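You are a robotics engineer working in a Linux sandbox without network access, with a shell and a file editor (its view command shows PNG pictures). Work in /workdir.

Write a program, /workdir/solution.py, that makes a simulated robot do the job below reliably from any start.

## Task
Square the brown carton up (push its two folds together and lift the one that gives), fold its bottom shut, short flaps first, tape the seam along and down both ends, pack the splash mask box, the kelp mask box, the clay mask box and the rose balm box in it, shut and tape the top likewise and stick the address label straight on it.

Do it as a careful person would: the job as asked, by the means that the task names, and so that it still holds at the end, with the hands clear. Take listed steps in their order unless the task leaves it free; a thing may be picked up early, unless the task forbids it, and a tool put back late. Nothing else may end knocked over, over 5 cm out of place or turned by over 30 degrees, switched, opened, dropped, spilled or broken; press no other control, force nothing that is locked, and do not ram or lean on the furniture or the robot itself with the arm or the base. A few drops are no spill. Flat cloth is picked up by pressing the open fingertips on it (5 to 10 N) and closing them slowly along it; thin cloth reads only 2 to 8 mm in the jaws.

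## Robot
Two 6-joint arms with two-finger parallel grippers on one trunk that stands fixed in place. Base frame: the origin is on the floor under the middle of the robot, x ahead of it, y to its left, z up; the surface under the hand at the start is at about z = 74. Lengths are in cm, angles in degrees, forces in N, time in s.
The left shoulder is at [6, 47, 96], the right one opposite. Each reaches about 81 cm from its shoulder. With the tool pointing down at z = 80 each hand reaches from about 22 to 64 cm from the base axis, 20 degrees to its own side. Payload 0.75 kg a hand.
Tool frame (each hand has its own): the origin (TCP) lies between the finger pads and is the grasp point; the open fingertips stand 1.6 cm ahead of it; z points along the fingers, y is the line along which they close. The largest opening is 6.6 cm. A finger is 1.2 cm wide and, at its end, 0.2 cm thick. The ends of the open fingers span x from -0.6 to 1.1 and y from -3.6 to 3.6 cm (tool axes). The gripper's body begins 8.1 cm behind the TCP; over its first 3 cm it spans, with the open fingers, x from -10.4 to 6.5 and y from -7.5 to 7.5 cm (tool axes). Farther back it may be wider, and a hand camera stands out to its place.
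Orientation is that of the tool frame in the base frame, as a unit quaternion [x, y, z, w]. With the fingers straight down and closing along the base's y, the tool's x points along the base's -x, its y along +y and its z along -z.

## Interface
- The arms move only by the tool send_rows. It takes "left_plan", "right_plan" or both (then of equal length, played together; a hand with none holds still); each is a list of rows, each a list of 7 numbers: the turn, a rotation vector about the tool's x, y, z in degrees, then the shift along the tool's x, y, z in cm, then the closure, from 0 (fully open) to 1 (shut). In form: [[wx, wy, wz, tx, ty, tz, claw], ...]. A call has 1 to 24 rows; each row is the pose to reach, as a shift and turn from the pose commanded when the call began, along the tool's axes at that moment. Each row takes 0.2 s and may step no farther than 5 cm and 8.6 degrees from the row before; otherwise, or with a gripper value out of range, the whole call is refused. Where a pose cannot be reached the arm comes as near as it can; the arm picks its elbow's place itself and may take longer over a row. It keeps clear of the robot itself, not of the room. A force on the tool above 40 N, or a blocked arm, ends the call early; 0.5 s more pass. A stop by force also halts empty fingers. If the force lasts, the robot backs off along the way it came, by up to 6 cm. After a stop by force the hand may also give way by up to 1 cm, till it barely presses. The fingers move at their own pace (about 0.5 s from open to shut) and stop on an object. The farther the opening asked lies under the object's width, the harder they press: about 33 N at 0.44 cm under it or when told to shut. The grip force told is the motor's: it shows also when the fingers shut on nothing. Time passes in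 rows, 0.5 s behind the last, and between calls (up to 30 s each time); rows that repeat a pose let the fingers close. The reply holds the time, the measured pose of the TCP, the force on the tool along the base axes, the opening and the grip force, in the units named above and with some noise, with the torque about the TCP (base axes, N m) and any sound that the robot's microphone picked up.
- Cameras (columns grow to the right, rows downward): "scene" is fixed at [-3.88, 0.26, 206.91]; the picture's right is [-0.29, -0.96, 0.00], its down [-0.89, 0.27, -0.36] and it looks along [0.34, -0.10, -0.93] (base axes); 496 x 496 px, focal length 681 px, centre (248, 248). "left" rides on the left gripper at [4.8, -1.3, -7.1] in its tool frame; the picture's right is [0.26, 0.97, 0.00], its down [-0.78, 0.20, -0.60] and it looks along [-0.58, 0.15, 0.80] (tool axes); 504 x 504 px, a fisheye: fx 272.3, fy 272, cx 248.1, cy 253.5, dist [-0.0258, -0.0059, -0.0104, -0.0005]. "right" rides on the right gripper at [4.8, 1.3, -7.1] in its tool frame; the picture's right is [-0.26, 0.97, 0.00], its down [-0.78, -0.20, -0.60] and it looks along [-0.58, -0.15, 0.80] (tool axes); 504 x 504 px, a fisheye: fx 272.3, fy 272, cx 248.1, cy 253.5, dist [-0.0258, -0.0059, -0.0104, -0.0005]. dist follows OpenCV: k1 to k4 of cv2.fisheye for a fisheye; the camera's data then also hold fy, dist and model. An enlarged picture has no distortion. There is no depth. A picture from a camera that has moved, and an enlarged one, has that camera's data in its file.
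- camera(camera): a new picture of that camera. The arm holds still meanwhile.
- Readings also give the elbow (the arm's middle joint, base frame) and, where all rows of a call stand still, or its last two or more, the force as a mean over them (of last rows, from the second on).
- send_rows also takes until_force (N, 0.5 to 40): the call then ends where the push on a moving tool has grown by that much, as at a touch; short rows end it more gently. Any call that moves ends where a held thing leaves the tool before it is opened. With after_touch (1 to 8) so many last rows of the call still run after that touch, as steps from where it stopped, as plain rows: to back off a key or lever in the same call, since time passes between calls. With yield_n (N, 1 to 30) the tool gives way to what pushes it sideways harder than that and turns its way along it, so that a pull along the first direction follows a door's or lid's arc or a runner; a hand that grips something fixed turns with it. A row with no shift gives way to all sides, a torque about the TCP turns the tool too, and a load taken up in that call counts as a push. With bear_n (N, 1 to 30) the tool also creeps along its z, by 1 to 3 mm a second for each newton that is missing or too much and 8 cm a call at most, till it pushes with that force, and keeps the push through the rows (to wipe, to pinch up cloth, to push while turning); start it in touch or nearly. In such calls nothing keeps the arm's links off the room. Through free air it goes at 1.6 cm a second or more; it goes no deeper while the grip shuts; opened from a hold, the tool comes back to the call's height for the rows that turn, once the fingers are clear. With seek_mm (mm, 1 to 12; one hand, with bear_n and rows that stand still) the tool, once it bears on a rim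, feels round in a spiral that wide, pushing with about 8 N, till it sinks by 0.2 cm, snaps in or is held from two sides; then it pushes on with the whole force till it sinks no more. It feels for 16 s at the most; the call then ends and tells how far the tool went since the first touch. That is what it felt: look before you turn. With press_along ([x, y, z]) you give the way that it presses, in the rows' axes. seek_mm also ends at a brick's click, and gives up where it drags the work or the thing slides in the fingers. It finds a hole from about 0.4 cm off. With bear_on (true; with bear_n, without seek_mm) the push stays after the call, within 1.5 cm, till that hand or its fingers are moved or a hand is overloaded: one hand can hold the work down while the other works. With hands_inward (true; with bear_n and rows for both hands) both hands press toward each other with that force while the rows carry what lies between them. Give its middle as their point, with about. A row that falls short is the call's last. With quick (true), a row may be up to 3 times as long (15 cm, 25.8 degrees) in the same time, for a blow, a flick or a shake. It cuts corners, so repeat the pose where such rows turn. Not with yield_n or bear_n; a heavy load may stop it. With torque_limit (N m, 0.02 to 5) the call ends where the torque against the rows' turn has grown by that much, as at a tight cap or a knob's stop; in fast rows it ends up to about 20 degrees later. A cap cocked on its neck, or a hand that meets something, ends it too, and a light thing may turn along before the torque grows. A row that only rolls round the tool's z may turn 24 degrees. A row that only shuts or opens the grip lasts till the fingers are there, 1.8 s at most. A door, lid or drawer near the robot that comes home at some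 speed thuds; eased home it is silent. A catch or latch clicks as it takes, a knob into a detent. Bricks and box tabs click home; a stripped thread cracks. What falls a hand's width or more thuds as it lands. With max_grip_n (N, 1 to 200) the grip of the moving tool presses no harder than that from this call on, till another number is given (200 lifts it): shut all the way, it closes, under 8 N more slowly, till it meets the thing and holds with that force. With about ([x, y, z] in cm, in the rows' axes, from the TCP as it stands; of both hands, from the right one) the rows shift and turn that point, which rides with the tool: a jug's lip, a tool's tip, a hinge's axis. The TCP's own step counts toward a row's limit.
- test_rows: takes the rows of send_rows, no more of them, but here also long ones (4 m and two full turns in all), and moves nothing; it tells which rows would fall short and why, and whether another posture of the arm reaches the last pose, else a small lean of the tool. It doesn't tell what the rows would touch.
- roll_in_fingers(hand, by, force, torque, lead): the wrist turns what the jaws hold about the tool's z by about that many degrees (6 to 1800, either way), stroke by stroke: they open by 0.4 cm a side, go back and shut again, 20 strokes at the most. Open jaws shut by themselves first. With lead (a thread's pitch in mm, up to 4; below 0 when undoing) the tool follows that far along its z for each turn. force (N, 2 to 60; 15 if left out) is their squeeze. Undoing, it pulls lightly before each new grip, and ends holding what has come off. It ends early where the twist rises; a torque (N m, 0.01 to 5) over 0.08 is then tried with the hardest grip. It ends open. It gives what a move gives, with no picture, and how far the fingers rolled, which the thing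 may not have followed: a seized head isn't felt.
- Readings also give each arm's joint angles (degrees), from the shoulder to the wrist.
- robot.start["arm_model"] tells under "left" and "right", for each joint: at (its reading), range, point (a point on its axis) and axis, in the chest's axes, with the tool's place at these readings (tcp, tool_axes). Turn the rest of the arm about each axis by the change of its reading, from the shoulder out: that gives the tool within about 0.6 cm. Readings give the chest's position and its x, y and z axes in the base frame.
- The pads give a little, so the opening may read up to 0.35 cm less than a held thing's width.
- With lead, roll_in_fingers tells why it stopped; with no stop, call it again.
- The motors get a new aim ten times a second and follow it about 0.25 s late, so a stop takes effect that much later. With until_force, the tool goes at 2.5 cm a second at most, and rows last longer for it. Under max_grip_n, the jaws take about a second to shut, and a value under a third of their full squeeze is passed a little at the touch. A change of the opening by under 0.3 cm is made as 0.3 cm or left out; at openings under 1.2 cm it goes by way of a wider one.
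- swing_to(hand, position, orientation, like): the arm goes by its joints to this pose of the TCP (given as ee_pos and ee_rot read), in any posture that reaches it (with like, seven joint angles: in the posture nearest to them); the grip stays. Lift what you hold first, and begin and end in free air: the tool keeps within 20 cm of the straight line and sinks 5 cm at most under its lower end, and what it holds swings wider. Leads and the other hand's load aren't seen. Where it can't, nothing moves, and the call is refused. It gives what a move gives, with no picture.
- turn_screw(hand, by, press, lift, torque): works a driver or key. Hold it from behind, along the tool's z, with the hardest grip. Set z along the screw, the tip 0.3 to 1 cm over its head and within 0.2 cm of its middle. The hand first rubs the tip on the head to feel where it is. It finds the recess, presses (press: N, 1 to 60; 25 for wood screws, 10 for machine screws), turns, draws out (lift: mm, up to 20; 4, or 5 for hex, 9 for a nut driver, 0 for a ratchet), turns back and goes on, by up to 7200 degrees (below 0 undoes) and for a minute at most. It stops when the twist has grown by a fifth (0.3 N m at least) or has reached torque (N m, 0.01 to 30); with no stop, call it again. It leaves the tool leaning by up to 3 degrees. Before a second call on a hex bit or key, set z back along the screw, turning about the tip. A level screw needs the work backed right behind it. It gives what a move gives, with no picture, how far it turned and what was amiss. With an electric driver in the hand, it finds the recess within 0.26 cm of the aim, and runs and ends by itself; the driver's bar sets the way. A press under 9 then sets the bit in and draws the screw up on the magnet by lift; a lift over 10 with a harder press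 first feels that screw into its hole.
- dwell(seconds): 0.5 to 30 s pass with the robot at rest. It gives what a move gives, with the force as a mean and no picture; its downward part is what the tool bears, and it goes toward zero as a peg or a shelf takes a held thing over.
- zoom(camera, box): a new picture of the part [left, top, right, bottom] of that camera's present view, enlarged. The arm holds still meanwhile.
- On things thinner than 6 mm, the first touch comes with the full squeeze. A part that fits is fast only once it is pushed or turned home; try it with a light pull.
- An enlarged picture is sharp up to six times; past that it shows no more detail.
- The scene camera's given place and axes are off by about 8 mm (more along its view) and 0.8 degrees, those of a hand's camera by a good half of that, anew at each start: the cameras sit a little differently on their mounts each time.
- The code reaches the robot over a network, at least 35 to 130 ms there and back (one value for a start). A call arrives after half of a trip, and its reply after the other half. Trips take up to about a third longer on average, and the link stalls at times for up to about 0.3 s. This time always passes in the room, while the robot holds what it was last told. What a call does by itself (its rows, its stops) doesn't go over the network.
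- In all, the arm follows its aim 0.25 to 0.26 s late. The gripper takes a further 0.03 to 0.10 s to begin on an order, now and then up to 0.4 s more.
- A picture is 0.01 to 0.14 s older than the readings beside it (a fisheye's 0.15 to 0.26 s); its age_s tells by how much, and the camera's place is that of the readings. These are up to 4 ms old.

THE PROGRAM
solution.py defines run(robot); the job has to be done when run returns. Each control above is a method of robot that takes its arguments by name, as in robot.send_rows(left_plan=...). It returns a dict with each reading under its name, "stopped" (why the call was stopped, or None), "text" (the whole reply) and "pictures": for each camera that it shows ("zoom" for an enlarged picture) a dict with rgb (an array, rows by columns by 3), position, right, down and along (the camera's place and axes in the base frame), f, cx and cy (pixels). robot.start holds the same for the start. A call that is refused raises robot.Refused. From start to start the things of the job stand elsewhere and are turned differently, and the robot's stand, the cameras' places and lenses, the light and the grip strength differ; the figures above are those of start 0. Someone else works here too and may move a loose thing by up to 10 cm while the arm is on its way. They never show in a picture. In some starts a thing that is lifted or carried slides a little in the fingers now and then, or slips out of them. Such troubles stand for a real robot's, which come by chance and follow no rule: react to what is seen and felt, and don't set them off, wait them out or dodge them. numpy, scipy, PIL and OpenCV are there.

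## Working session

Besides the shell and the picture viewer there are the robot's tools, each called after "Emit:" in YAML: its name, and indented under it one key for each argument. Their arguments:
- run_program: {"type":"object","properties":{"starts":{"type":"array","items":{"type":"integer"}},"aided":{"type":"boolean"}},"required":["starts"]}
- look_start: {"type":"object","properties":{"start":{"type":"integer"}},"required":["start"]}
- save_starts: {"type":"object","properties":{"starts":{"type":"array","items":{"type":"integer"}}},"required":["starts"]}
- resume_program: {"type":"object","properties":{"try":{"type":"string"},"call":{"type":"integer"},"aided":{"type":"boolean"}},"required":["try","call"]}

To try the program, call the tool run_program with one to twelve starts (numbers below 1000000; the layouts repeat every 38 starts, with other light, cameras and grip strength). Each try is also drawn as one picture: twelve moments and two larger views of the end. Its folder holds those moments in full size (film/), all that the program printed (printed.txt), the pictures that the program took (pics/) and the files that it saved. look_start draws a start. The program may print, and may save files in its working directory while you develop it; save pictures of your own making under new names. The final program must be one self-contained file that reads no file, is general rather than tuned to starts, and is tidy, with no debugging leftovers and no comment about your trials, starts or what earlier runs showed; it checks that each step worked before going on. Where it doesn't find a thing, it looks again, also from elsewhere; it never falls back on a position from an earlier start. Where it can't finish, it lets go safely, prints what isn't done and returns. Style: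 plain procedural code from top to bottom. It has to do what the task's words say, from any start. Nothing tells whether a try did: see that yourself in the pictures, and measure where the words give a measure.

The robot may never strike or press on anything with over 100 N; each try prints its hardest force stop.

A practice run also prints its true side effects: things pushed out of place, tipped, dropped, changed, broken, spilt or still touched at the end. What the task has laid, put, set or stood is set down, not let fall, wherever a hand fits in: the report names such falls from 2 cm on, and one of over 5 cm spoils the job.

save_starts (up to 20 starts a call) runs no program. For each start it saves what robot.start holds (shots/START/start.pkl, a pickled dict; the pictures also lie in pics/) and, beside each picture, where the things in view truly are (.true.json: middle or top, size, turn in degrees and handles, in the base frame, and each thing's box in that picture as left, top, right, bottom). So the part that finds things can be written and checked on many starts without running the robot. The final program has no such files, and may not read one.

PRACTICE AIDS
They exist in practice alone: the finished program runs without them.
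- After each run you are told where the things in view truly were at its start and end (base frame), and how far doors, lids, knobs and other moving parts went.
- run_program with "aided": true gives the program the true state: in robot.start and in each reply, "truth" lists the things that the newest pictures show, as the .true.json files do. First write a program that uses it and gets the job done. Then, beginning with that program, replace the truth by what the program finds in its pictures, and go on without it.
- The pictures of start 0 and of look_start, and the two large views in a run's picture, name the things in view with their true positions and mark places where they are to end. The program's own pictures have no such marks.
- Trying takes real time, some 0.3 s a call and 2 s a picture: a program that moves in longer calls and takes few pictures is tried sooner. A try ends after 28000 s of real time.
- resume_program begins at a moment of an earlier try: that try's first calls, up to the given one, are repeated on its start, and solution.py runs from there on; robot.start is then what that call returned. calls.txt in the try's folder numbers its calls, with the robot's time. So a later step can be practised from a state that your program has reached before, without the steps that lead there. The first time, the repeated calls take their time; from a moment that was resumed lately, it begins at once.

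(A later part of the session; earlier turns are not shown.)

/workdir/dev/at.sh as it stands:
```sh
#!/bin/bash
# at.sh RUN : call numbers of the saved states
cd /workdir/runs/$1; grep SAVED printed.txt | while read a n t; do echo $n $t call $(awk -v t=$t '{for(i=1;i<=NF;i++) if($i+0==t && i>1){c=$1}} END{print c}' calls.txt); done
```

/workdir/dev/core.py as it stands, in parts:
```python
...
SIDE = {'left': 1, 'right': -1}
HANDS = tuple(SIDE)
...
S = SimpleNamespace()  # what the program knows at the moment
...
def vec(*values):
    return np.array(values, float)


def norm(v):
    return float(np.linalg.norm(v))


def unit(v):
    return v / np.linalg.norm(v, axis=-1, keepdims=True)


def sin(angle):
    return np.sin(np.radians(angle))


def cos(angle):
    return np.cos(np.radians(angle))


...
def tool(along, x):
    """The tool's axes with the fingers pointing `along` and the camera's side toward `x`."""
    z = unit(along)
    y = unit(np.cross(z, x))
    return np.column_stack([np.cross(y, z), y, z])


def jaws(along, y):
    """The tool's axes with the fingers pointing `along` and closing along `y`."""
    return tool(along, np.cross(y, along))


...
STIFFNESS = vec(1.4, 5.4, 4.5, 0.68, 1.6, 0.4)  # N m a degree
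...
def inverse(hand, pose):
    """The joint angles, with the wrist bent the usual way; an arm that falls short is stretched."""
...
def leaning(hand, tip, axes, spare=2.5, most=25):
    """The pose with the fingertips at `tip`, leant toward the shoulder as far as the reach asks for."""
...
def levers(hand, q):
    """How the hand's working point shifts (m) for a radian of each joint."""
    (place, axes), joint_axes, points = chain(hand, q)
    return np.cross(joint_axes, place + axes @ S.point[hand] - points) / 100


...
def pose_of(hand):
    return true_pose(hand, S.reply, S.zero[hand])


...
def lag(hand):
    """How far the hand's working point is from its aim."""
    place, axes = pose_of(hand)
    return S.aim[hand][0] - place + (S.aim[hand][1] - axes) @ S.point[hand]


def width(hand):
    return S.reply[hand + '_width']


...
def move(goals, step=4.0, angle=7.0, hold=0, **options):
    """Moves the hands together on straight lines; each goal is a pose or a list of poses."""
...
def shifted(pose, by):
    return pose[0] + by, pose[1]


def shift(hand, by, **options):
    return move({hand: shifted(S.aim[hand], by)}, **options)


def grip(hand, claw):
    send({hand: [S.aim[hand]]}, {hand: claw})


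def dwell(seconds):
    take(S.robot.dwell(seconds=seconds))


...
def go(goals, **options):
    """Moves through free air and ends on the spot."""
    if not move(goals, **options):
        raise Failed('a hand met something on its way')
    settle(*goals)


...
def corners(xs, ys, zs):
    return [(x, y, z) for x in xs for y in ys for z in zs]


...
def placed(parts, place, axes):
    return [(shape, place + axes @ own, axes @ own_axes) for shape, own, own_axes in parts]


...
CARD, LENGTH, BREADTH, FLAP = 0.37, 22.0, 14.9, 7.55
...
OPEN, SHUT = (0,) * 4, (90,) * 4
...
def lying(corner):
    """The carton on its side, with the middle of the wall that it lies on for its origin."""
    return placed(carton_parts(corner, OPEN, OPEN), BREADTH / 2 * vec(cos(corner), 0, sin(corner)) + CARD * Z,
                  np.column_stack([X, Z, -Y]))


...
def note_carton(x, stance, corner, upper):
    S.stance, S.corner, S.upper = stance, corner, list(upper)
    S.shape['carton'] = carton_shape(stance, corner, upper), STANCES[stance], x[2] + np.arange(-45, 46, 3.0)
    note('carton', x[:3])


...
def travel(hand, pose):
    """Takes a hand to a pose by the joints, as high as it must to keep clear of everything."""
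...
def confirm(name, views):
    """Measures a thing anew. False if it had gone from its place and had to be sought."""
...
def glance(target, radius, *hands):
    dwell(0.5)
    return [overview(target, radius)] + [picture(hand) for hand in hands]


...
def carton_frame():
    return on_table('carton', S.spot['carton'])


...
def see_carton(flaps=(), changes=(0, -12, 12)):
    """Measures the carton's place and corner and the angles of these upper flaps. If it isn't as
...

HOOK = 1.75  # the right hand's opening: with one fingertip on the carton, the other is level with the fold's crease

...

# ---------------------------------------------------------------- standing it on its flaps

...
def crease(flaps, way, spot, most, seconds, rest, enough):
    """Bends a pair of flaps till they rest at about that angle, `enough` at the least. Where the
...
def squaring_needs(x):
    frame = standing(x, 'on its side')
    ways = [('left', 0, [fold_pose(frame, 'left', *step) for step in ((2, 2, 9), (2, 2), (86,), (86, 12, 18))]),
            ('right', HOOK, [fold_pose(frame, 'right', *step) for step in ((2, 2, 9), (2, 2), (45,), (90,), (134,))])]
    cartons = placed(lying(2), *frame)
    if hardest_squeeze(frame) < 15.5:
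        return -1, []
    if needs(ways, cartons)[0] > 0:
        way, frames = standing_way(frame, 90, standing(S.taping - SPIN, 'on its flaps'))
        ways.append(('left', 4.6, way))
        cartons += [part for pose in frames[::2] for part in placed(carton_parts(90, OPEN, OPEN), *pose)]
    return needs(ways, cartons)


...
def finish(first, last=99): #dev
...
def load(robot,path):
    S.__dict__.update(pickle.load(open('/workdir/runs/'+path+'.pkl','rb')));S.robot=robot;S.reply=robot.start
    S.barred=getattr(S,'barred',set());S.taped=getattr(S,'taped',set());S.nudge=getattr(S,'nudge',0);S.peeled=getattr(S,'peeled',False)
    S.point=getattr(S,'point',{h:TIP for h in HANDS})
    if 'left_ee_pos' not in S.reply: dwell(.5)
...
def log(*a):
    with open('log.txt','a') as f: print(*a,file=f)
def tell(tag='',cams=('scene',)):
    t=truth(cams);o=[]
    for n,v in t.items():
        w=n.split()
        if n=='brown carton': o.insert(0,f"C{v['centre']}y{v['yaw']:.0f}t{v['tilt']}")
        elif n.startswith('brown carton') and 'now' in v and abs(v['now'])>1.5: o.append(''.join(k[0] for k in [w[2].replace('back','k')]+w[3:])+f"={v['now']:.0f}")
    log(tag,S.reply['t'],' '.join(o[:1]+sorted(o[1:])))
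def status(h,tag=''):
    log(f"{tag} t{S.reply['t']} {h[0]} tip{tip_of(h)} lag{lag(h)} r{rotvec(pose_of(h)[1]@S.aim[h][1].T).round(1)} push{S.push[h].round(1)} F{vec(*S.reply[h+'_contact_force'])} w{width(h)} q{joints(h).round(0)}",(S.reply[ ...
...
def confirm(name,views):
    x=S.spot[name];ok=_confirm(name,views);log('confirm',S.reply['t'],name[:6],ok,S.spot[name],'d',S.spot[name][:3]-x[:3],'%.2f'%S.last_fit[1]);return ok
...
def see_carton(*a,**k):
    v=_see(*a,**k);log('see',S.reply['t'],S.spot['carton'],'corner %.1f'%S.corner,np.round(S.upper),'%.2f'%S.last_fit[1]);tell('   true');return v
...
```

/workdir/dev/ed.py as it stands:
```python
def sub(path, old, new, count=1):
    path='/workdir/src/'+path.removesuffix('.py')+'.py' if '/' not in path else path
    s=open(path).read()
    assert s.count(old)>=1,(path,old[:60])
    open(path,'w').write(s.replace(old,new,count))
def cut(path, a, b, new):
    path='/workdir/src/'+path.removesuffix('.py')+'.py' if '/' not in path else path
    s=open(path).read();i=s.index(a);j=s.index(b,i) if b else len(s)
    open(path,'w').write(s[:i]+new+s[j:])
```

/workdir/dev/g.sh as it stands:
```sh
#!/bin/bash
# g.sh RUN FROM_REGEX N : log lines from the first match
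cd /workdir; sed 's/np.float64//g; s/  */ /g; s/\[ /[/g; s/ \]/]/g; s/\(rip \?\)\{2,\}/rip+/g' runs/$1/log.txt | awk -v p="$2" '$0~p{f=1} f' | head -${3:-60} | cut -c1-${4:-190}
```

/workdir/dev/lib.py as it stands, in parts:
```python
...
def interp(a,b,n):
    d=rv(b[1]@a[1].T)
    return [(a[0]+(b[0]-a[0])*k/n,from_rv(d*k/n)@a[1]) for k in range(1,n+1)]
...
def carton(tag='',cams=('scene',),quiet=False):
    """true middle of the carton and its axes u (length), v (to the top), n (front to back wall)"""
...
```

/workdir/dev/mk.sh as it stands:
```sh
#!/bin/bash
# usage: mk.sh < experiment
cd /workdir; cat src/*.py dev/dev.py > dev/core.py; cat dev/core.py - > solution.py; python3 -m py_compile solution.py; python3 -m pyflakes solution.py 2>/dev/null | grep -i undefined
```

```bash
cd /workdir; cp -r src dev/src_ctx15a; cat > /tmp/e.py <<'E'
exec(open('dev/ed.py').read())
cut('f_carton','HOOK = 1.75','# ---------------------------------------------------------------- standing it','''HOOK, FORK = 1.75, 3.5  # the right hand's openings: the lower fingertip is level with the fold's crease, or well under it


def fold_pose(frame, hand, corner, opening, out=0.0, up=0.0):
    """The hand at its fold of the carton, which stands open by that corner. The left fingertips bar the
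    way on the table; the right fold lies between the right ones, the upper one on the carton."""
    if hand == 'left':
        pitch = np.interp(corner, (35, 60), (72, 44))
        tip = vec(-LENGTH / 2 - 0.65 - out, 0, 0.85 * cos(pitch) + up)
        axes = tool(cos(pitch) * X - sin(pitch) * Z, -X)
    else:
        pitch = np.interp(corner, (8, 45), (75, 64))
        axes = jaws(-cos(pitch) * X - sin(pitch) * Z, Z)
        under, slope = opening * cos(pitch) - CARD, max(corner, pitch)
        tip = vec(LENGTH / 2 + BREADTH * cos(corner) + (CARD - under * cos(slope)) / sin(slope) + out, 0,
                  CARD + BREADTH * sin(corner) - under + up) + opening / 2 * axes[:, 1]
    return leaning(hand, frame[0] + frame[1] @ tip, frame[1] @ axes, 1.5, 12)


def hardest_squeeze(frame):
    """The push on the folds that winds no joint up by more than 6.2 degrees."""
    postures = {hand: inverse(hand, fold_pose(frame, hand, 0, HOOK)) for hand in HANDS}
    return 6.2 / max(np.abs(levers(hand, q) @ frame[1][:, 0] / STIFFNESS).max() for hand, q in postures.items())


def take_folds(frame, opening, first):
    """Sets the left fingertips on the table and the right ones over the fold, presses the carton down to
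    the first corner and closes in. Returns each hand's pose by the corner, corrected by what was felt."""
    u = frame[1][:, 0]
    for height in (1.2, 0.3):
        go({hand: fold_pose(frame, hand, max(2, S.corner), opening, 0.8, height) for hand in HANDS}, step=0.8)
    pushes = {'left': -4 * Z, 'right': -3 * Z * (first == 0)}
    move({hand: fold_pose(frame, hand, first, opening, 0.8, -0.2) for hand in HANDS}, step=0.3, hold=2, pushes=pushes)
    up = {hand: -0.2 - lag(hand)[2] for hand in HANDS}
    move({hand: fold_pose(frame, hand, first, opening, -0.5, up[hand]) for hand in HANDS}, step=0.3, hold=2,
         pushes={hand: pushes[hand] + 3 * SIDE[hand] * u for hand in HANDS})
    out = {hand: -0.5 + SIDE[hand] * lag(hand) @ u for hand in HANDS}
    log('level', vec(*up.values()), 'out', vec(*out.values()), first, width('right')); tell() #dev
    return lambda hand, corner: fold_pose(frame, hand, corner, opening, out[hand], up[hand])


LIFT = (0, 2, 5, 8, 12, 18, 28, 44, 60, 75, 86), (17, 17, 17, 17, 16, 14, 12, 8, 6, 5, 4)  # corners and pushes


def lift(frame, pose_at, corners):
    """Pushes the folds together and lifts the right one through these corners. If the carton tilts up
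    instead, or a hand slides over it, the hands come back and False is returned."""
    u, most, spans = frame[1][:, 0], hardest_squeeze(frame), []
    for corner in corners:
        goals = {hand: pose_at(hand, corner) for hand in HANDS}
        force = min(most, np.interp(corner, *LIFT)) * (min(1, (corner - corners[0] + 6) / 35) if corners[0] else 1)
        push = force * unit(goals['left'][0] - goals['right'][0])
        moved = move(goals, step=0.5 if corner < 18 else 1, angle=4, hold=3 * (corner == 0),
                     pushes={'left': -(push @ u) * u - 5 * Z, 'right': push - 2 * Z * (corner == 0)})
        spans.append((lag('left') - lag('right')) @ u)
        if not moved or max(norm(lag(hand)) for hand in HANDS) > 2.8:
            log('lift slides', corner, vec(*spans), S.nudge); status('left'); status('right'); tell() #dev
            S.nudge = min(1, S.nudge + 0.45 * (norm(lag('right')) > 2.8))
            return False
        if spans[-1] - spans[0] > 2.2:
            log('lift tilts', corner, vec(*spans), S.nudge); status('left'); status('right'); tell() #dev
            S.nudge = max(-0.5, S.nudge - 0.35)
            move({'right': [pose_at('right', back) for back in corners[len(spans) - 2::-1]]}, step=1)
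            return False
    log('lifted', vec(*spans)); status('right'); tell() #dev
    return True


def bend_over(frame, pose_at):
    """The right hand bears on the top corner and takes the walls far past square, so that they
    spring back to square."""
    u = frame[1][:, 0]
    move({'right': shifted(pose_at('right', 90), -0.2 * Z)}, step=0.3, hold=2, pushes={'right': -3 * u - 7 * Z})
    status('right', 'bears'); tell() #dev
    move({'left': [shifted(S.aim['left'], by) for by in (Z - 3 * u, 18 * Z - 12 * u)]}, pushes={'left': 0 * Z})
    status('right', 'alone'); tell() #dev
    up = (-0.3 - lag('right')[2]) * Z
    for corner, along, down in ((100, 3, 7), (115, 1.5, 6), (134, 0, 5)):
        move({'right': [shifted(pose_at('right', a), up) for a in (corner - 7, corner)]}, step=0.8,
             pushes={'right': -along * u - down * Z})
        status('right', corner); tell() #dev
    dwell(20)
    move({'right': [shifted(pose_at('right', a), up) for a in range(128, 94, -8)]}, step=0.8, pushes={'right': -2 * Z})


def lift_fold():
    """A flat carton is opened part of the way, with a fingertip in its crease. One that stands open is
    taken in the fork of the fingers, since the crease would nip a fingertip, and squared up."""
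    seen, flat = S.spot['carton'], S.corner < 14
    opening, first = (HOOK, 0) if flat else (FORK, S.corner - 3.5)
    for hand, wide in (('left', 0), ('right', opening + flat * S.nudge)):
        grip(hand, 1 - wide / 6.6)
        travel(hand, fold_pose(carton_frame(), hand, S.corner, opening, 2, 9))
    if not confirm('carton', glance(carton_frame()[0], 28, *HANDS)) or norm(S.spot['carton'] - seen) > 2:
        return
    frame = carton_frame()
    pose_at = take_folds(frame, opening, first)
    lifted = lift(frame, pose_at, [first] + [corner for corner in LIFT[0] if first < corner <= (60 if flat else 90)])
    if lifted and not flat:
        bend_over(frame, pose_at)
        shift('right', 3 * Z, step=0.5, pushes={'right': 0 * Z})
        shift('right', 8 * Z)
    else:
        if lifted:
            move({'right': [pose_at('right', corner) for corner in (48, 36)]}, step=1, pushes={hand: 0 * Z for hand in HANDS})
        for by in (1, 9):
            move({hand: shifted(pose_of(hand), by * Z - 3 * SIDE[hand] * frame[1][:, 0] * (by == 1)) for hand in HANDS},
                 step=by, pushes={hand: 0 * Z for hand in HANDS})
    expected = S.corner if not lifted else 25 if flat else 90
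    note_carton(S.spot['carton'], 'on its side', expected, OPEN)
    see_carton(changes=[corner - expected for corner in sorted(range(2, 105, 11), key=lambda c: abs(c - expected))])


''')
cut('l_plan',"    ways = [('left', 0, [fold_pose","    cartons = placed(lying(2)",'''    left = [fold_pose(frame, 'left', corner, 0, *off) for corner, *off in ((0, 2, 9), (0, 2), (86,), (86, 12, 18))]
    right = [fold_pose(frame, 'right', *step) for step in ((2, HOOK, 2, 9), (0, HOOK, 2), (45, FORK), (90, FORK), (134, FORK))]
    ways = [('left', 0, left), ('right', FORK, right)]
''')
E
python3 /tmp/e.py; grep -n "def cut" -A8 dev/ed.py; grep -n "fold_pose" src/*.py | grep -v f_carton; cat /tmp/sq.py | head -30
```

```text
6:def cut(path, a, b, new):
7-    path='/workdir/src/'+path.removesuffix('.py')+'.py' if '/' not in path else path
8-    s=open(path).read();i=s.index(a);j=s.index(b,i) if b else len(s)
9-    open(path,'w').write(s[:i]+new+s[j:])
src/l_plan.py:29:    left = [fold_pose(frame, 'left', corner, 0, *off) for corner, *off in ((0, 2, 9), (0, 2), (86,), (86, 12, 18))]
src/l_plan.py:30:    right = [fold_pose(frame, 'right', *step) for step in ((2, HOOK, 2, 9), (0, HOOK, 2), (45, FORK), (90, FORK), (134, FORK))]
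import sys; L=[int(a) for a in sys.argv[1:]]; sys.argv=sys.argv[:1]; __name__='x'
exec(open('/workdir/dev/mock.py').read())
del STEPS[3:]
for s in L: mock(s)
```

```bash
cd /workdir; dev/mk.sh </dev/null; grep -n "corner" dev/mock.py | head; timeout 500 python3 /tmp/sq.py 33 6 28 29 9 1 2>&1 | tail -20 | cut -c1-200
```

```text
33 OK shifts 2 drags 0 cdrag 1 slides 0 cpu 8 
6 OK shifts 4 drags 0 cdrag 1 slides 0 cpu 24 reach l lift_fold.lift 0.2
28 OK shifts 4 drags 0 cdrag 0 slides 0 cpu 13 
29 OK shifts 5 drags 0 cdrag 1 slides 0 cpu 30 reach l lift_fold.lift 0.1
9 OK shifts 4 drags 0 cdrag 1 slides 0 cpu 11 
1 OK shifts 2 drags 0 cdrag 1 slides 0 cpu 7 hit l rose b square_carton.lift_fold -0.1
```

```bash
cd /workdir; cat > /tmp/e.py <<'E'
exec(open('dev/ed.py').read())
sub('f_carton','''        for by in (1, 9):
            move({hand: shifted(pose_of(hand), by * Z - 3 * SIDE[hand] * frame[1][:, 0] * (by == 1)) for hand in HANDS},
                 step=by, pushes={hand: 0 * Z for hand in HANDS})
''','''        move({hand: shifted(pose_of(hand), 1.5 * Z - 2 * SIDE[hand] * frame[1][:, 0]) for hand in HANDS}, step=0.8,
             pushes={hand: 0 * Z for hand in HANDS})
        move({hand: shifted(S.aim[hand], 8 * Z) for hand in HANDS})
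''')
sub('f_carton','for by in (Z - 3 * u, 18 * Z - 12 * u)','for by in (2 * Z - 2 * u, 18 * Z - 12 * u)')
sub('l_plan','((0, 2, 9), (0, 2), (86,), (86, 12, 18))','((0, 2, 9), (0, 2), (86,), (86, 2, 1.5), (86, 12, 18))')
E
python3 /tmp/e.py; dev/mk.sh </dev/null;  timeout 500 python3 /tmp/sq.py 1 2>&1 | tail -20 | cut -c1-200; dev/mk.sh <<'E'
def run(robot):
    load(robot,'112_start9/s1'); finish(2,2)
E
dev/at.sh 112_start9; dev/at.sh 112_start1;dev/at.sh 112_start6
```

```text
1 OK shifts 3 drags 0 cdrag 1 slides 0 cpu 7 
s0 198.7 call 108
s1 206.3 call 109
s0 191.5 call 108
s1 198.2 call 109
s2 442.2 call 293
s0 190.6 call 108
s1 198.7 call 109
s2 495.4 call 316
```

Emit:
resume_program:
  try: "112_start9"
  call: 109
  aided: true

```text
start 9: the program ran to its end; ended at 570 s after 273 calls; force stops 0; side effects: none; picture: runs/114_start9/film.png
truly, at the start (base frame, cm): brown carton middle [45.2, -33.2, 74.2], turned -79.0 degrees; splash mask box middle [36.7, -11.5, 76.3], turned -5.0 degrees; brown carton inside top [40.3, -34.1, 81.8], turned -79.0 degrees; kelp mask box middle [58.1, -8.1, 75.8], turned 170.0 degrees; clay mask box middle [42.9, 2.9, 76.3], turned -45.0 degrees; rose balm box middle [32.9, 10.0, 75.6], turned -100.0 degrees; address label middle [54.6, 7.0, 81.5], turned -96.0 degrees; brown carton back bottom flap middle [38.8, -49.7, 75.1], turned to 0.0 degrees (shut 90.0, open 0.0); brown carton back wall middle [48.0, -47.9, 75.1], turned to 178.0 degrees (shut 90.0, open 0.0); small pink bowl middle [38.2, 26.7, 75.8], turned -90.0 degrees; brown carton front bottom flap middle [36.0, -34.9, 74.2], turned to 0.0 degrees (shut 90.0, open 0.0); label feeder middle [57.2, 6.7, 77.7], turned -96.0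 degrees; brown carton left bottom flap middle [35.7, -31.4, 74.8], turned to 0.0 degrees (shut 90.0, open 0.0); brown carton left wall middle [44.5, -29.7, 74.8], turned to 2.0 degrees (shut 90.0, open 0.0); brown carton back top flap middle [57.2, -46.2, 75.1], turned to 0.0 degrees (shut 90.0, open 0.0); brown carton front top flap middle [54.4, -31.4, 74.2], turned to 0.0 degrees (shut 90.0, open 0.0)
truly, at the end (base frame, cm): brown carton middle [40.8, -19.3, 74.2], turned -85.0 degrees; splash mask box middle [28.9, -63.2, 76.3], turned 90.0 degrees; kelp mask box middle [32.0, -79.3, 75.8], turned 0.0 degrees; clay mask box middle [61.1, -10.6, 76.3], turned -60.0 degrees; rose balm box middle [41.2, -59.9, 75.6], turned 0.0 degrees; address label middle [54.6, 7.0, 81.5], turned -96.0 degrees; brown carton right bottom flap middle [32.9, -30.9, 81.8], turned to 0.0 degrees (shut 90.0, open 0.0); brown carton right wall middle [41.8, -30.1, 81.9], turned to 92.6 degrees (shut 90.0, open 0.0); brown carton back bottom flap middle [31.4, -19.4, 89.5], turned to 0.0 degrees (shut 90.0, open 0.0); brown carton right top flap middle [50.8, -29.3, 81.8], turned to 0.0 degrees (shut 90.0, open 0.0); brown carton back wall middle [40.8, -18.6, 89.5], turned to 87.4 degrees (shut 90.0, open 0.0); red tape gun middle [57.5, -71.3, 76.9], turned -9.0 degrees
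truly, parts that move: brown carton back bottom flap turns from 90 (shut) to 0 (open) degrees: 0 at the start, 0 to 0 on the way, 0 at the end; brown carton back wall turns from 90 (shut) to 0 (open) degrees: 178 at the start, 45 to 178 on the way, 87.4 at the end; brown carton front bottom flap turns from 90 (shut) to 0 (open) degrees: 0 at the start, 0 to 0.3 on the way, 0.2 at the end; brown carton left bottom flap turns from 90 (shut) to 0 (open) degrees: 0 at the start, 0 to 0 on the way, 0 at the end; brown carton left wall turns from 90 (shut) to 0 (open) degrees: 2 at the start, 2 to 135 on the way, 92.6 at the end; brown carton back top flap turns from 90 (shut) to 0 (open) degrees: 0 at the start, 0 to 0 on the way, 0 at the end; brown carton front top flap turns from 90 (shut) to 0 (open) degrees: 0 at the start, 0 to 0.1 on the way, 0 at the end; brown carton left top flap turns from 90 (shut) to 0 (open) degrees: 0 at the start, 0 to 0 on the way, 0 at the end
SAVED s2 562.0
The carton is packed, taped and labelled.
```

```bash
cd /workdir; dev/g.sh 114_start9 '^level' 60 170
```

```text
level [-0.13 -0.14] out [0.11 -0.3] 0 1.67
 458.3 C[41.6, -19.6, 74.6]y-86t2 kw=178 lw=2 rw=2
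lifted [-0.31 -0.3 -0.29 -0.26 -0.24 -0.13 0.1 0.26 0.2]
 t471.1 r tip[42.16 -37.41 87.3] lag[0.02 -0.11 -0.3] r[0.2 0.2 -0.3] push[-0.4 5.5 -2.3] F[0. -5.7 3.7] w1.79 q[0. 13. 112. 30. 61. -20.] 
 471.1 C[41.3, -19.1, 74.7]y-86t3 kw=119 lw=61 rw=61
see 484.6 [40.23 -19.34 -85.08] corner 20.0 [0. 0. 0. 0.] 0.52
 true 484.6 C[40.7, -19.1, 74.2]y-85t0 kw=160 lw=20
squaring room 1.0
confirm 492.7 carton True [40.44 -19.28 -85.12] d [0.22 0.06 -0.04] 0.57
level [-0.12 -0.02] out [0. -0.2] 16.472391572926323 3.55
 506.3 C[40.9, -19.1, 74.2]y-86t0 kw=162 lw=18 rw=18
lifted [0.07 0.06 0.1 -0.29 -0.39 -0.16 -0.17]
 t515.6 r tip[41.43 -29.52 89.03] lag[-0.09 -0.28 -0.33] r[-0.1 -1. 0.1] push[-0.3 3.4 -2.1] F[-1.2 -2.9 -0.7] w3.52 q[13. 11. 111. 31. 57. -9.] 
 515.6 C[40.6, -19.0, 74.5]y-85t2 kw=91 lw=89 rw=89
bears t517.6 r tip[41.5 -28.42 88.91] lag[-0.24 -0.43 -0.37] r[0. -0.9 -0.] push[-0.3 3. -7.] F[-3.2 -2.7 9.5] w3.57 q[14. 12. 110. 31. 57. -8.] 
 517.6 C[40.6, -19.0, 74.5]y-85t2 kw=86 lw=94 rw=94
alone t519.6 r tip[41.51 -28.37 88.84] lag[-0.25 -0.48 -0.3] r[0. -0.8 -0.1] push[-0.3 3. -7.] F[-1.9 -1.6 7.1] w3.54 q[14. 12. 110. 31. 57. -8.] 
 519.6 C[40.6, -19.0, 74.2]y-85t0 kw=88 lw=92 rw=92
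100 t521.2 r tip[41.25 -26.06 88.56] lag[-0.19 -0.41 -0.04] r[-0.3 -1. 0.] push[-0.3 3. -7.] F[-0.6 -1.1 7.] w3.55 q[18. 13. 109. 31. 55. -4.] 
 521.2 C[40.6, -19.0, 74.2]y-85t0 kw=78 lw=102 rw=102
115 t523.1 r tip[40.91 -22.76 87.27] lag[-0.14 -0.39 0.07] r[-0.4 -0.9 0.3] push[-0.1 1.5 -6.] F[-0.8 0.1 5.4] w3.54 q[23. 15. 108. 31. 52. -1.] 
 523.1 C[40.6, -19.0, 74.2]y-85t0 kw=63 lw=117 rw=117
134 t525.2 r tip[40.61 -19.94 84.52] lag[-0.12 0.14 0.04] r[-0.9 -0.6 0.] push[0. 0. -5.] F[-4.7 -3.2 7.8] w3.49 q[27. 20. 107. 32. 47. 1.] 
 525.2 C[40.7, -19.4, 74.2]y-85t0 kw=45 lw=135 rw=135
see 560.1 [40.41 -19.42 -84.57] corner 92.6 [0. 0. 0. 0.] 0.55
 true 560.1 C[40.8, -19.3, 74.2]y-85t0 kw=87 lw=93 rw=93
```

```bash
cd /workdir; cat src/i_tape.py
```

```text
# ---------------------------------------------------------------- the tape gun

HANDLE, HANDLE_END, HANDLE_SIZE, GUN_WEIGHT = vec(-8.6, -2.7, -0.7), vec(-16.3, -2.7, 0), 2.2, 4
WALL_WAY, TOP_WAY = END + ROLLER_RADIUS - 0.2, TOP + ROLLER_RADIUS - 0.2  # where the roller's axle goes


def gun_grip(x, around=()):
    """The right hand's pose on the handle of the gun that lies at x, as slanted as the wrist allows."""
    for slant, skew in product(range(30, -1, -3), (0, 3, -3, 6, -6)):
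        pose = attach(on_table('gun', x), (HANDLE, about_z(skew) @ about_y(-slant) @ tool(-Z, X)))
        if leeway('right', [shifted(pose, 16 * Z), pose]) > 0.5 and gap_between(hand_parts(pose, 6.6), around) > 0:
            return pose
    raise Failed('the tape gun is out of reach')


def held_gun(change=np.zeros(6)):
    """The gun's pose in the right hand, turned about the handle and shifted by that change."""
    place, axes = attach(pose_of('right'), invert(S.hold['right']))
    turned = axes @ turn(change[:3])
    return place + axes @ (HANDLE + change[3:]) - turned @ HANDLE, turned


def hold_gun(frame):
    S.hold['right'], S.carrying['right'] = attach(invert(frame), pose_of('right')), 'gun'
    place, axes = invert(S.hold['right'])
    S.load['right'], S.point['right'] = placed(GUN, place, axes), place + axes @ ROLLER


def take_gun():
    """Lifts the gun by its handle; its head then droops. False if it had moved or was missed."""
    park('left')
    grip('right', 0)
    if not approach('gun', 'right', shifted(gun_grip(S.spot['gun'], others('gun')), 3 * Z)):
        return False
    pose = gun_grip(S.spot['gun'], others('gun'))
    travel('right', shifted(pose, 6 * Z))
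    settle('right')
    go({'right': pose}, step=1.5)
    grip('right', 1)
    status('right', 'gripped') #dev
    if not holds('right', HANDLE_SIZE):
        grip('right', 0)
        shift('right', 10 * Z)
        return False
    hold_gun(on_table('gun', S.spot['gun']))
    S.home = S.home if S.home is not None else S.spot['gun']
    del S.parts['gun']
    move({'right': shifted(pose, 16 * Z)}, step=2, pushes={'right': GUN_WEIGHT * Z})
    hold_gun(held_gun(vec(0, 44 - np.degrees(np.arccos(-S.hold['right'][1][2, 2])), 0, 0, 0, 0)))
    return True


def turn_gun():
    """Turns over a gun that has fallen on its other side: it hangs by the end of its handle and is laid down anew."""
    park('left')
    grip('right', 0)
    place, axes = on_table('gun', S.spot['gun'])
    ways = [[leaning('right', place + axes @ HANDLE_END + (up - 2) * Z, tool(-Z, side * axes[:, 0]), 1.5) for up in (0, 8, 33)]
            for side in (1, -1)]
    place, axes = on_table('gun', S.home)
    for way, side in zip(ways, (1, -1)):
        way += [leaning('right', place + axes @ (HANDLE_END + vec(along, 0, up - 2)), axes @ about_y(-30) @ tool(-Z, -side * X), 1.5)
                for along, up in ((24, 33), (22, 26), (14, 21), (6, 12), (2, 5), (0, 0.5))]
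    way = max(ways, key=lambda way: min(leeway('right', way[:3]), leeway('right', way[3:])))
    first = approach('gun', 'right', way[0])
    if first:
        go({'right': first}, step=1.5)
        grip('right', 1)
        if holds('right', HANDLE_SIZE):
            S.hold['right'], S.carrying['right'] = (np.zeros(3), np.eye(3)), 'gun'
            S.load['right'] = rigid(drum(0, 0, 7, (0, 29)))
            del S.parts['gun']
            move({'right': way[2]}, step=2.5, pushes={'right': GUN_WEIGHT * Z})
            travel('right', way[3])
            move({'right': way[4:]}, step=2, pushes={'right': 0 * Z})
            S.spot['gun'] = S.home
        let_go('right')
        shift('right', 10 * Z)
        seek('gun')


def fetch_gun():
    for _ in range(4):
        if on_table('gun', S.spot['gun'])[1][2, 2] < 0:
            turn_gun()
        elif take_gun():
            return
    raise Failed('the fingers miss the tape gun')


def see_gun():
    """Measures how the gun sits in the hand."""
    views = glance(held_gun()[0], 22, *HANDS)
    x, support = max((fit(lambda x: placed(GUN, *held_gun(x)), (0, droop, 0, 0, 0, 0), (3, 4, 3, 0.4, 0.1, 0.3),
                          views, others()) for droop in range(-15, 16, 5)), key=lambda result: result[1])
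    log('  gun fit', x, '%.2f' % support) #dev
    if support < 0.3:
        raise Failed('the tape gun does not sit in the hand as it should')
    hold_gun(held_gun(x))


def return_gun():
    """Lays the gun back where it was, head first."""
    park('left')
    pose = gun_grip(S.home)
    travel('right', shifted(pose, 14 * Z))
    go({'right': shifted(pose, 8 * Z)})
    move({'right': pose}, step=1.2, hold=1, pushes={'right': 0 * Z})
    let_go('right')
    note('gun', S.home)
    shift('right', 10 * Z, step=2.5)
    confirm('gun', glance(on_table('gun', S.home)[0], 22, 'right'))
    if norm(S.spot['gun'][:2] - S.home[:2]) < 3 and abs(wrap(S.spot['gun'][2] - S.home[2])) < 15:
        S.home = None


def gun_frame(frame, spot, lean):
    """The gun's pose with its roller at a spot of the carton; it leans forward by `lean`."""
    axes = frame[1] @ about_y(-lean) @ np.column_stack([-Z, X, -Y])
    return frame[0] + frame[1] @ spot - axes @ ROLLER, axes


def holding_pose(frame, height=0.0):
    """The left hand's open fingertips on both long flaps."""
    return by_tip(frame[0] + frame[1] @ vec(-6.5, 0, TOP + 0.5 + height), frame[1] @ tool(0.6 * X - Z, -X))


def steadying_pose(frame, height=0.0):
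    """The left hand's shut fingertips on the far long flap, beside the tape."""
    return by_tip(frame[0] + frame[1] @ vec(-3, 5.6, TOP + 0.5 + height), frame[1] @ tool(vec(0.4, -1.05, -1), Y))


def hold_flaps(frame):
    go({'left': holding_pose(frame, 5.5)})
    work({'left': [holding_pose(frame, height) for height in (4.5, 3.5, 2.5, 1.5, 0.7, 0)]}, 16)
    move({'left': holding_pose(frame)}, hold=2, pushes={'left': -16 * Z})
    status('left', 'holding'); tell() #dev
    if lag('left')[2] < -0.9:
        raise Failed('the long flaps do not shut')


def roll(frame, *steps):
    """Takes the roller through points of the seam's plane, each with the gun's lean, a push along the
    carton and one down. Returns how often the tape was heard to run off the roll."""
    before = S.heard.count('rip')
    for x, z, lean, along, down in steps:
        S.side = np.clip(S.side + 2 * lag('right') @ frame[1][:, 1], -3, 3)
        if not move({'right': attach(gun_frame(frame, vec(x, 0, z), lean), S.hold['right'])}, step=0.8, angle=4,
                    pushes={'right': frame[1] @ vec(along, S.side, GUN_WEIGHT - down)}) or norm(lag('right')) > 3.5:
            raise Failed('the tape gun caught on something')
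    h = S.heard; where('%.1f %.1f %d r%d' % (x, z, lean, h.count('rip') - before)); S.heard = h #dev
    return S.heard.count('rip') - before


def roll_on_wall(frame, end, heights, lean):
    """Presses the roller on the far (1) or near (-1) wall and rolls it through these heights, harder
    if no tape runs off. Returns where along the carton it went (the gun gives in the grip) and the push."""
    x = end * WALL_WAY
    for push in -end * vec(4, 5.5, 7):
        roll(frame, (x + 0.7 * end, heights[0], lean, 0, 0), *[(x, heights[0], lean, push, 0)] * 2)
        pressed = x - end * np.clip(end * lag('right') @ frame[1][:, 0], 0, 1.2)
        if roll(frame, *((pressed, z, lean, push, 0) for z in heights)):
            return pressed, push
        roll(frame, (x + end, heights[-1], lean, 0, 0))
        see_gun()
    raise Failed('the tape does not stick to the end of the carton')


def lay_tape(frame):
    """One strip up the far end, along the seam and down the near end, where it is cut."""
    S.side, S.heard, way = 0, '', frame
    roll(way, (WALL_WAY + 4, 0.7, -5, 0, 0))
    settle('right')
    x, push = roll_on_wall(way, 1, (0.7, 2.2, 4), -5)
    roll(way, (x, 5.5, -5, push, 0), (x, 6.8, -5, -3, 0), (12.4, 8.8, -5, 0, 0), (10, 8.8, -5, 0, 0))
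    for _ in range(2):  # the top's height is felt with the roller
        roll(way, (10, TOP_WAY, -5, 0, 7))
        way = shifted(way, -np.clip(lag('right')[2], -0.6, 0.6) * Z)
    first = roll(way, *((x, TOP_WAY, -5, -2, 7) for x in (8, 5, 2, -2)))
    ease('left')
    shift('left', 5 * Z - 3 * frame[1][:, 0])
    grip('left', 1)
    move({'left': [steadying_pose(frame, 8), steadying_pose(frame, 1.5)]})
    move({'left': steadying_pose(frame)}, step=0.5, hold=2, pushes={'left': -14 * Z})
    second = roll(way, (-4.5, TOP_WAY, 0, -1, 7), (-7, TOP_WAY, 10, -1, 6), (-9, TOP_WAY, 25, -1, 5),
                  (-10.5, TOP_WAY, 40, -1, 4.5), (-11.3, TOP_WAY, 44, -2, 2))
    roll(way, (-13, 7, 54, -1, 0))
    for x in (-13.5, -14.2, -14.9, -15.6):
        roll(way, (x, 4.9, 68, -1, 0))
        if lag('right')[2] > -0.6:
            break
    x, push = roll_on_wall(way, -1, (4.9, 3.6, 2.4), 68)
    whole = min(first, second) >= 2 and 'snap' not in S.heard
    roll(way, (x, 1.4, 68, push, 0), *((x, 1.4, lean, 2.5, 0) for lean in (50, 36, 24)),
         (-WALL_WAY - 3, 1.4, 24, 0, 0), (-WALL_WAY - 7, 3, 24, 0, 0), (-WALL_WAY - 7, 12, 24, 0, 0))
    ease('left')
    shift('left', 8 * Z)
    log('heard', first, second, S.heard) #dev
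    if not whole:
        raise Failed('the tape broke on its way')


STRIP = block((-10, 10), (-2.4, 2.4), (TOP - 0.02, TOP))


def tape_seam():
    """Holds the long flaps shut, tapes them, puts the gun back and looks at the strip."""
    if S.stance not in S.taped:
        slide_carton(S.taping)
        fetch_gun()
        frame = carton_frame()
        travel('right', attach(gun_frame(frame, vec(END + 8, 0, TOP + 4), -10), S.hold['right']))
        grip('left', 0)
        travel('left', holding_pose(frame, 8))
        hold_flaps(frame)
        note_carton(S.spot['carton'], S.stance, S.corner, SHUT)
        see_gun()
        lay_tape(frame)
        S.taped.add(S.stance)
        return_gun()
    for _ in range(2):
        if S.home is not None:
            fetch_gun()
            return_gun()
    note_carton(S.spot['carton'], S.stance, S.corner, SHUT)
    views = see_carton()
    x, support = max((fit(lambda x: [(STRIP, *attach(carton_frame(), (x[0] * Y, about_z(x[1]))))], (side, 0), (0.5, 2), views)
                      for side in (0, 1, -1)), key=lambda result: result[1])
    log('strip', x, '%.2f' % support) #dev
    if support < 0.3 or abs(x[0]) > 1.6:
        S.taped.remove(S.stance)
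        raise Failed('the tape does not lie along the seam')
```

```bash
cd /workdir; sed -n '1,16p;46,305p' src/d_things.py
```

```text
# ---------------------------------------------------------------- the things of the job

def placed(parts, place, axes):
    return [(shape, place + axes @ own, axes @ own_axes) for shape, own, own_axes in parts]


def rigid(*shapes):
    return [(shape, np.zeros(3), np.eye(3)) for shape in shapes]


def cuboid(length, breadth, height):
    return block((-length / 2, length / 2), (-breadth / 2, breadth / 2), (-height / 2, height / 2))


def box_shape(size):
    return rigid(cuboid(*size)), size[2] / 2, np.arange(0, 180, 6.0 if size[0] > 10 else 9.0)


BOXES = {'splash mask box': (15, 4.7, 4.7), 'kelp mask box': (10.5, 5.5, 3.6),
         'clay mask box': (5.6, 5.6, 4.6), 'rose balm box': (7.8, 4.8, 3.2)}
LABEL = cuboid(7.6, 11.4, 0.03)
LABEL_ON_FEEDER = vec(0, -2.6, 7.5)
ROLLER, ROLLER_RADIUS = vec(11.0, -5.87, 0), 1.25
GUN = rigid(drum(0, 0, 5.45, (-2.4, 2.4), 18), drum(0, 0, 3.9, (-2.45, 2.45), 14),
            drum(*ROLLER[:2], ROLLER_RADIUS, (-2.4, 2.4), 12),
            solid(corners((-18.65, -6), (-3.8, -1.6), (-1.2, 1.2)) + corners((-18.65, -6), (-3.3, -2.1), (-1.75, 1.75))))
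# each thing's parts, how high its origin lies over the table, and the turns to try in looking for it
SHAPES = {'carton': (lying(2), 0, np.arange(-150, -29, 3.0)),
          'feeder': (rigid(block((-6, 6), (-5.6, 5.6), (0, 7.45))) + [(LABEL, LABEL_ON_FEEDER, np.eye(3))],
                     0, np.arange(-150, -29, 6.0)),
          'gun': (GUN, 2.9, np.arange(-60, 61, 4.0)),
          **{name: box_shape(size) for name, size in BOXES.items()}}
# how the things that are carried may lie after a fall
RESTS = {**{name: [box_shape(size) for size in sorted(set(permutations(sizes))) if size[0] >= size[1] and size[2] < 6]
            for name, sizes in BOXES.items()}, 'gun': [(GUN, 2.9, np.arange(-180, 180, 6.0))]}
STANCES = {'on its side': 0, 'on its flaps': HINGE[0] + FLAP, 'upright': HINGE[0] + CARD / 2}


def carton_shape(stance, corner, upper):
    if stance == 'on its side':
        return lying(corner)
    return carton_parts(corner, upper, OPEN if stance == 'on its flaps' else SHUT)


def size_of(name):
    """A box's length, breadth and height as it lies."""
    return np.ptp(S.shape[name][0][0][0].corners, axis=0)


def standing(x, stance):
    """The carton's pose in that stance, given its x, y and yaw."""
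    return vec(x[0], x[1], S.table + STANCES[stance]), about_z(x[2])


def on_table(name, x):
    """A thing's pose, given its x, y and yaw and, if it doesn't lie level on the table, its lift, pitch and roll."""
    lift, pitch, roll = [*x[3:], 0, 0, 0][:3]
    return vec(x[0], x[1], S.table + S.shape[name][1] + lift), about_z(x[2]) @ about_y(pitch) @ about_x(roll)


def perched(name):
    return len(S.spot[name]) > 3


def model_of(name):
    return lambda x: placed(S.shape[name][0], *on_table(name, x))


def note(name, x):
    level = (np.abs(x[3:]) < vec(0.6, 7, 7)[:len(x) - 3]).all()
    S.spot[name] = vec(*x[:3] if level else x)
    S.parts[name] = model_of(name)(S.spot[name])


def note_carton(x, stance, corner, upper):
    S.stance, S.corner, S.upper = stance, corner, list(upper)
    S.shape['carton'] = carton_shape(stance, corner, upper), STANCES[stance], x[2] + np.arange(-45, 46, 3.0)
    note('carton', x[:3])


def others(*names):
    return [part for name, parts in S.parts.items() if name not in names for part in parts]


# ---------------------------------------------------------------- keeping clear

def cloud(parts):
    return np.vstack([place + shape.points @ axes.T for shape, place, axes in parts])


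def gaps(points, parts):
    """How far each point is from the nearest of the parts, at the least."""
    gap = np.full(points.shape[:-1], np.inf)
    for shape, place, axes in parts:
        gap = np.minimum(gap, ((points - place) @ (axes @ shape.planes[:, :3].T) + shape.planes[:, 3]).max(-1))
    return gap


def gap_between(a, b):
    """How far two lists of parts are apart; more than 6 cm counts as 6."""
    one, other = (np.array([[*(place + axes @ shape.middle), shape.radius] for shape, place, axes in parts])
                  .reshape(-1, 4) for parts in (a, b))
    near = np.linalg.norm(one[:, None, :3] - other[:, :3], axis=2) < one[:, 3:] + other[:, 3] + 6
    a, b = list(compress(a, near.any(1))), list(compress(b, near.any(0)))
    return min(6, gaps(cloud(a), b).min(), gaps(cloud(b), a).min()) if a else 6


def off_platform(points):
    return np.maximum(points[:, 0] - 17.7, points[:, 2] - 83.6).min()


def clearance(parts, around):
    """How far the parts keep from those around them, the table and the robot's platform."""
    points = cloud(parts)
    return min(gap_between(parts, around), points[:, 2].min() - S.table, off_platform(points))


def limb(hand, pose):
    """The hand at this pose, with its forearm and with what it holds."""
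    return hand_parts(pose, width(hand)) + placed(S.load[hand], *pose) + links(hand, inverse(hand, pose))[1:]


def raised(q, by):
    return q + by * vec(0, -1, 0.3, 0, 0, 0)


def travel(hand, pose):
    """Takes a hand to a pose by the joints, as high as it must to keep clear of everything."""
    other = OTHER[hand]
    around = others() + limb(other, S.aim[other]) + links(other, joints(other))
    start, goal = inverse(hand, S.aim[hand]), inverse(hand, pose)
    room = [clearance(limb(hand, forward(hand, q)), around) for q in (start, goal)]
    needed = min(2.8, *room) - 0.3
    ways = [[]] + [way for by in (10, 22, 35) for way in (
        [raised(start, by)], [raised(goal, by)], [raised(start, by), raised(goal, by)])]
    ways.append([raised(start, 30), AWAY, raised(goal, 30)])
    above = [inverse(hand, shifted(end, 8 * Z)) for end in (S.aim[hand], pose)]
    ways += [above[:1] + way + above[1:] for way in ways]
    for least, way in product((needed, min(needed, 0.8), min(needed, 0.2)) if room[1] > -0.5 else (), ways):
        if all(clearance(limb(hand, p), around) > least for p in joint_path(hand, way + [goal])):
            swing({hand: way + [goal]})
            return
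    raise Failed(f'the {hand} hand has no free way')


def park(*hands):
    for hand in hands:
        travel(hand, forward(hand, AWAY))


# ---------------------------------------------------------------- finding things

ZONES = [vec(48, y, TABLE) for y in (20, -20, -58)]
FOUND = 0.42  # the support that a thing has where it truly is, at the least


def watching(hand, target, back, height, side=0):
    """A pose from which the hand's camera sees the target, from about its shoulder's side."""
    toward = heading(yaw_of(shoulder(hand) - target) + side)
    return looking(hand, target + back * toward + height * Z, target, toward)


def look_round(middle, radius, sides):
    """Pictures of a part of the table from the scene camera and from the nearer hand."""
    park(*HANDS)
    views, hand = [overview(middle, radius + 6)], 'left' if middle[1] > 0 else 'right'
    for side in sides:
        poses = [watching(hand, middle, back, 42, side) for back in range(12, 40, 3)]
        travel(hand, next((pose for pose in poses if leeway(hand, [pose]) > 1), poses[-1]))
        dwell(0.5)
        views.append(picture(hand))
    park(hand)
    return middle, radius, views


def find(name, zones, shapes, least=FOUND, count=6):
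    """Searches zones of the table, each a middle, a radius and pictures, for a thing in one of the shapes."""
    model, around, results = model_of(name), others(name), [(least, None, S.shape[name])]
    views = [view for zone in zones for view in zone[2]]
    for shape, (middle, radius, pictures) in product(shapes, zones):
        S.shape[name] = shape
        for guess in search(model, middle, radius, shape[2], pictures[:3 if count > 6 else 2], count):
            x, support = fit(model, guess, (0.5, 0.5, 4, 0.7, 7, 7)[:len(guess)], views, around, (1, 0.2))
            points = cloud(model(x))
            inner = points if len(x) == 3 else (points + points.mean(0)) / 2
            if np.mean(gaps(inner, around) < 0.3) < 0.1 and points[:, 2].min() > S.table - 0.8:
                results.append((support, x, shape))
    support, x, S.shape[name] = max(results, key=lambda result: result[0])
    log('find', name, x, '%.2f' % support, 'next', ['%.2f' % r[0] for r in sorted(results[1:], key=lambda r: -r[0]) if x is None or norm(r[1][:2] - x[:2]) > 3][:1], 'cpu %d' % time.process_time()) #dev
    if x is not None:
        note(name, x)
    return x is not None


def fallen(name, tilts, levels):
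    """A thing's shapes after a fall: with these pitches and rolls, and its lowest point at these levels."""
    tilts = [(pitch, roll + flip) for pitch, roll in tilts for flip in ((0, 180) if name == 'gun' else (0,))]
    return [(parts, height, [(yaw, level - height - (cloud(parts) @ (about_y(pitch) @ about_x(roll))[2]).min(), pitch, roll)
                             for yaw, level, (pitch, roll) in product(yaws, levels, tilts)])
            for parts, height, yaws in RESTS[name]]


def seek(name):
    """Looks for a thing near where it was, also on top of others or leaning on them; then all over the
    table from other sides."""
    shapes = fallen(name, [(0, 0)], [0.1]) if name in RESTS else [S.shape[name]]
    if name in S.spot:
        middle = vec(*S.spot[name][:2], S.table)
        zone = look_round(middle, 16, (0, -60, 60))
        if find(name, [zone], shapes, 0.56 if name in RESTS else FOUND):
            return
        tops = {round((cloud([part])[:, 2].max() - S.table) / 1.8) * 1.8
                for part in others(name) if gaps(middle + Z * np.arange(25)[:, None], [part]).min() < 8}
        tilts = [tilt for tilt in product(range(-36, 37, 18), repeat=2) if np.abs(tilt).sum() < 40]
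        if name in RESTS and find(name, [(middle, 12, zone[2])], fallen(name, tilts, {0, *tops}), FOUND, 40):
            return
    if not find(name, [look_round(middle, 24, (0, 80, -80)) for middle in ZONES], shapes):
        raise Failed(f'the {name} is not to be seen')


def measure(name, views):
    """Measures a thing anew. False if it isn't in its place."""
    x, support = fit(model_of(name), S.spot[name], (0.7, 0.7, 4, 0.4, 4, 4)[:len(S.spot[name])], views, others(name))
    if support > FOUND:
        note(name, x)
    return support > FOUND


def confirm(name, views):
    """Measures a thing anew. False if it had gone from its place and had to be sought."""
    if measure(name, views):
        return True
    seek(name)
    if perched(name):
        raise Failed(f'the {name} does not lie flat on the table')
    return False


def glance(target, radius, *hands):
    dwell(0.5)
    return [overview(target, radius)] + [picture(hand) for hand in hands]


def other_things():
    """Hulls round the landmarks that belong to none of the job's things."""
    points = S.landmarks[(np.abs(S.landmarks - vec(60, 0, S.table + 16)) < vec(40, 90, 15.5)).all(1)]
    points = points[gaps(points, others()) > 2]
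    group = connected_components(np.linalg.norm(points - points[:, None], axis=2) < 7, False)[1]
    rim = np.array(corners((-1.5, 1.5), (-1.5, 1.5), (1.5,)))
    tops = [(points[group == k][:, None] + rim).reshape(-1, 3) for k in np.flatnonzero(np.bincount(group) > 3)]
    hulls = [np.vstack([top, top * vec(1, 1, 0) + S.table * Z]) for top in tops]
    return rigid(*(solid(hull[ConvexHull(hull).vertices]) for hull in hulls))


def survey():
    """Finds the job's things, the table's height and near edge, and what else stands about."""
    views = calibrate()
    zones = [look_round(middle, 24, (-50, 50)) for middle in ZONES]
    for name in SHAPES:
        if not find(name, zones[1:] if name == 'gun' else zones[:2], [SHAPES[name]]):
            seek(name)
    fresh = [view for zone in zones for view in zone[2]]
    S.table += np.median([fit(model_of(name), (*S.spot[name][:3], 0), (0.1, 0.1, 0.5, 0.3), views + fresh,
                              others(name))[0][3] for name in SHAPES])
    for name in SHAPES:
        confirm(name, fresh)
    note_carton(S.spot['carton'], 'on its side', 2, OPEN)
    rim = block((0, 0.01), (-65, 10), (-0.01, 0))
    S.near = max((fit(lambda x: [(rim, vec(x[0], 0, S.table), about_z(x[1]))], (x, 0), (0.6, 1),
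                      views + fresh, others(), (1, 0.2)) for x in np.arange(20, 37, 1.5)),
                 key=lambda result: result[1])[0][0]
    points = cloud(others())
    S.span = points[:, 1].min(), points[:, 1].max() + 4
    S.parts['others'] = other_things()
```

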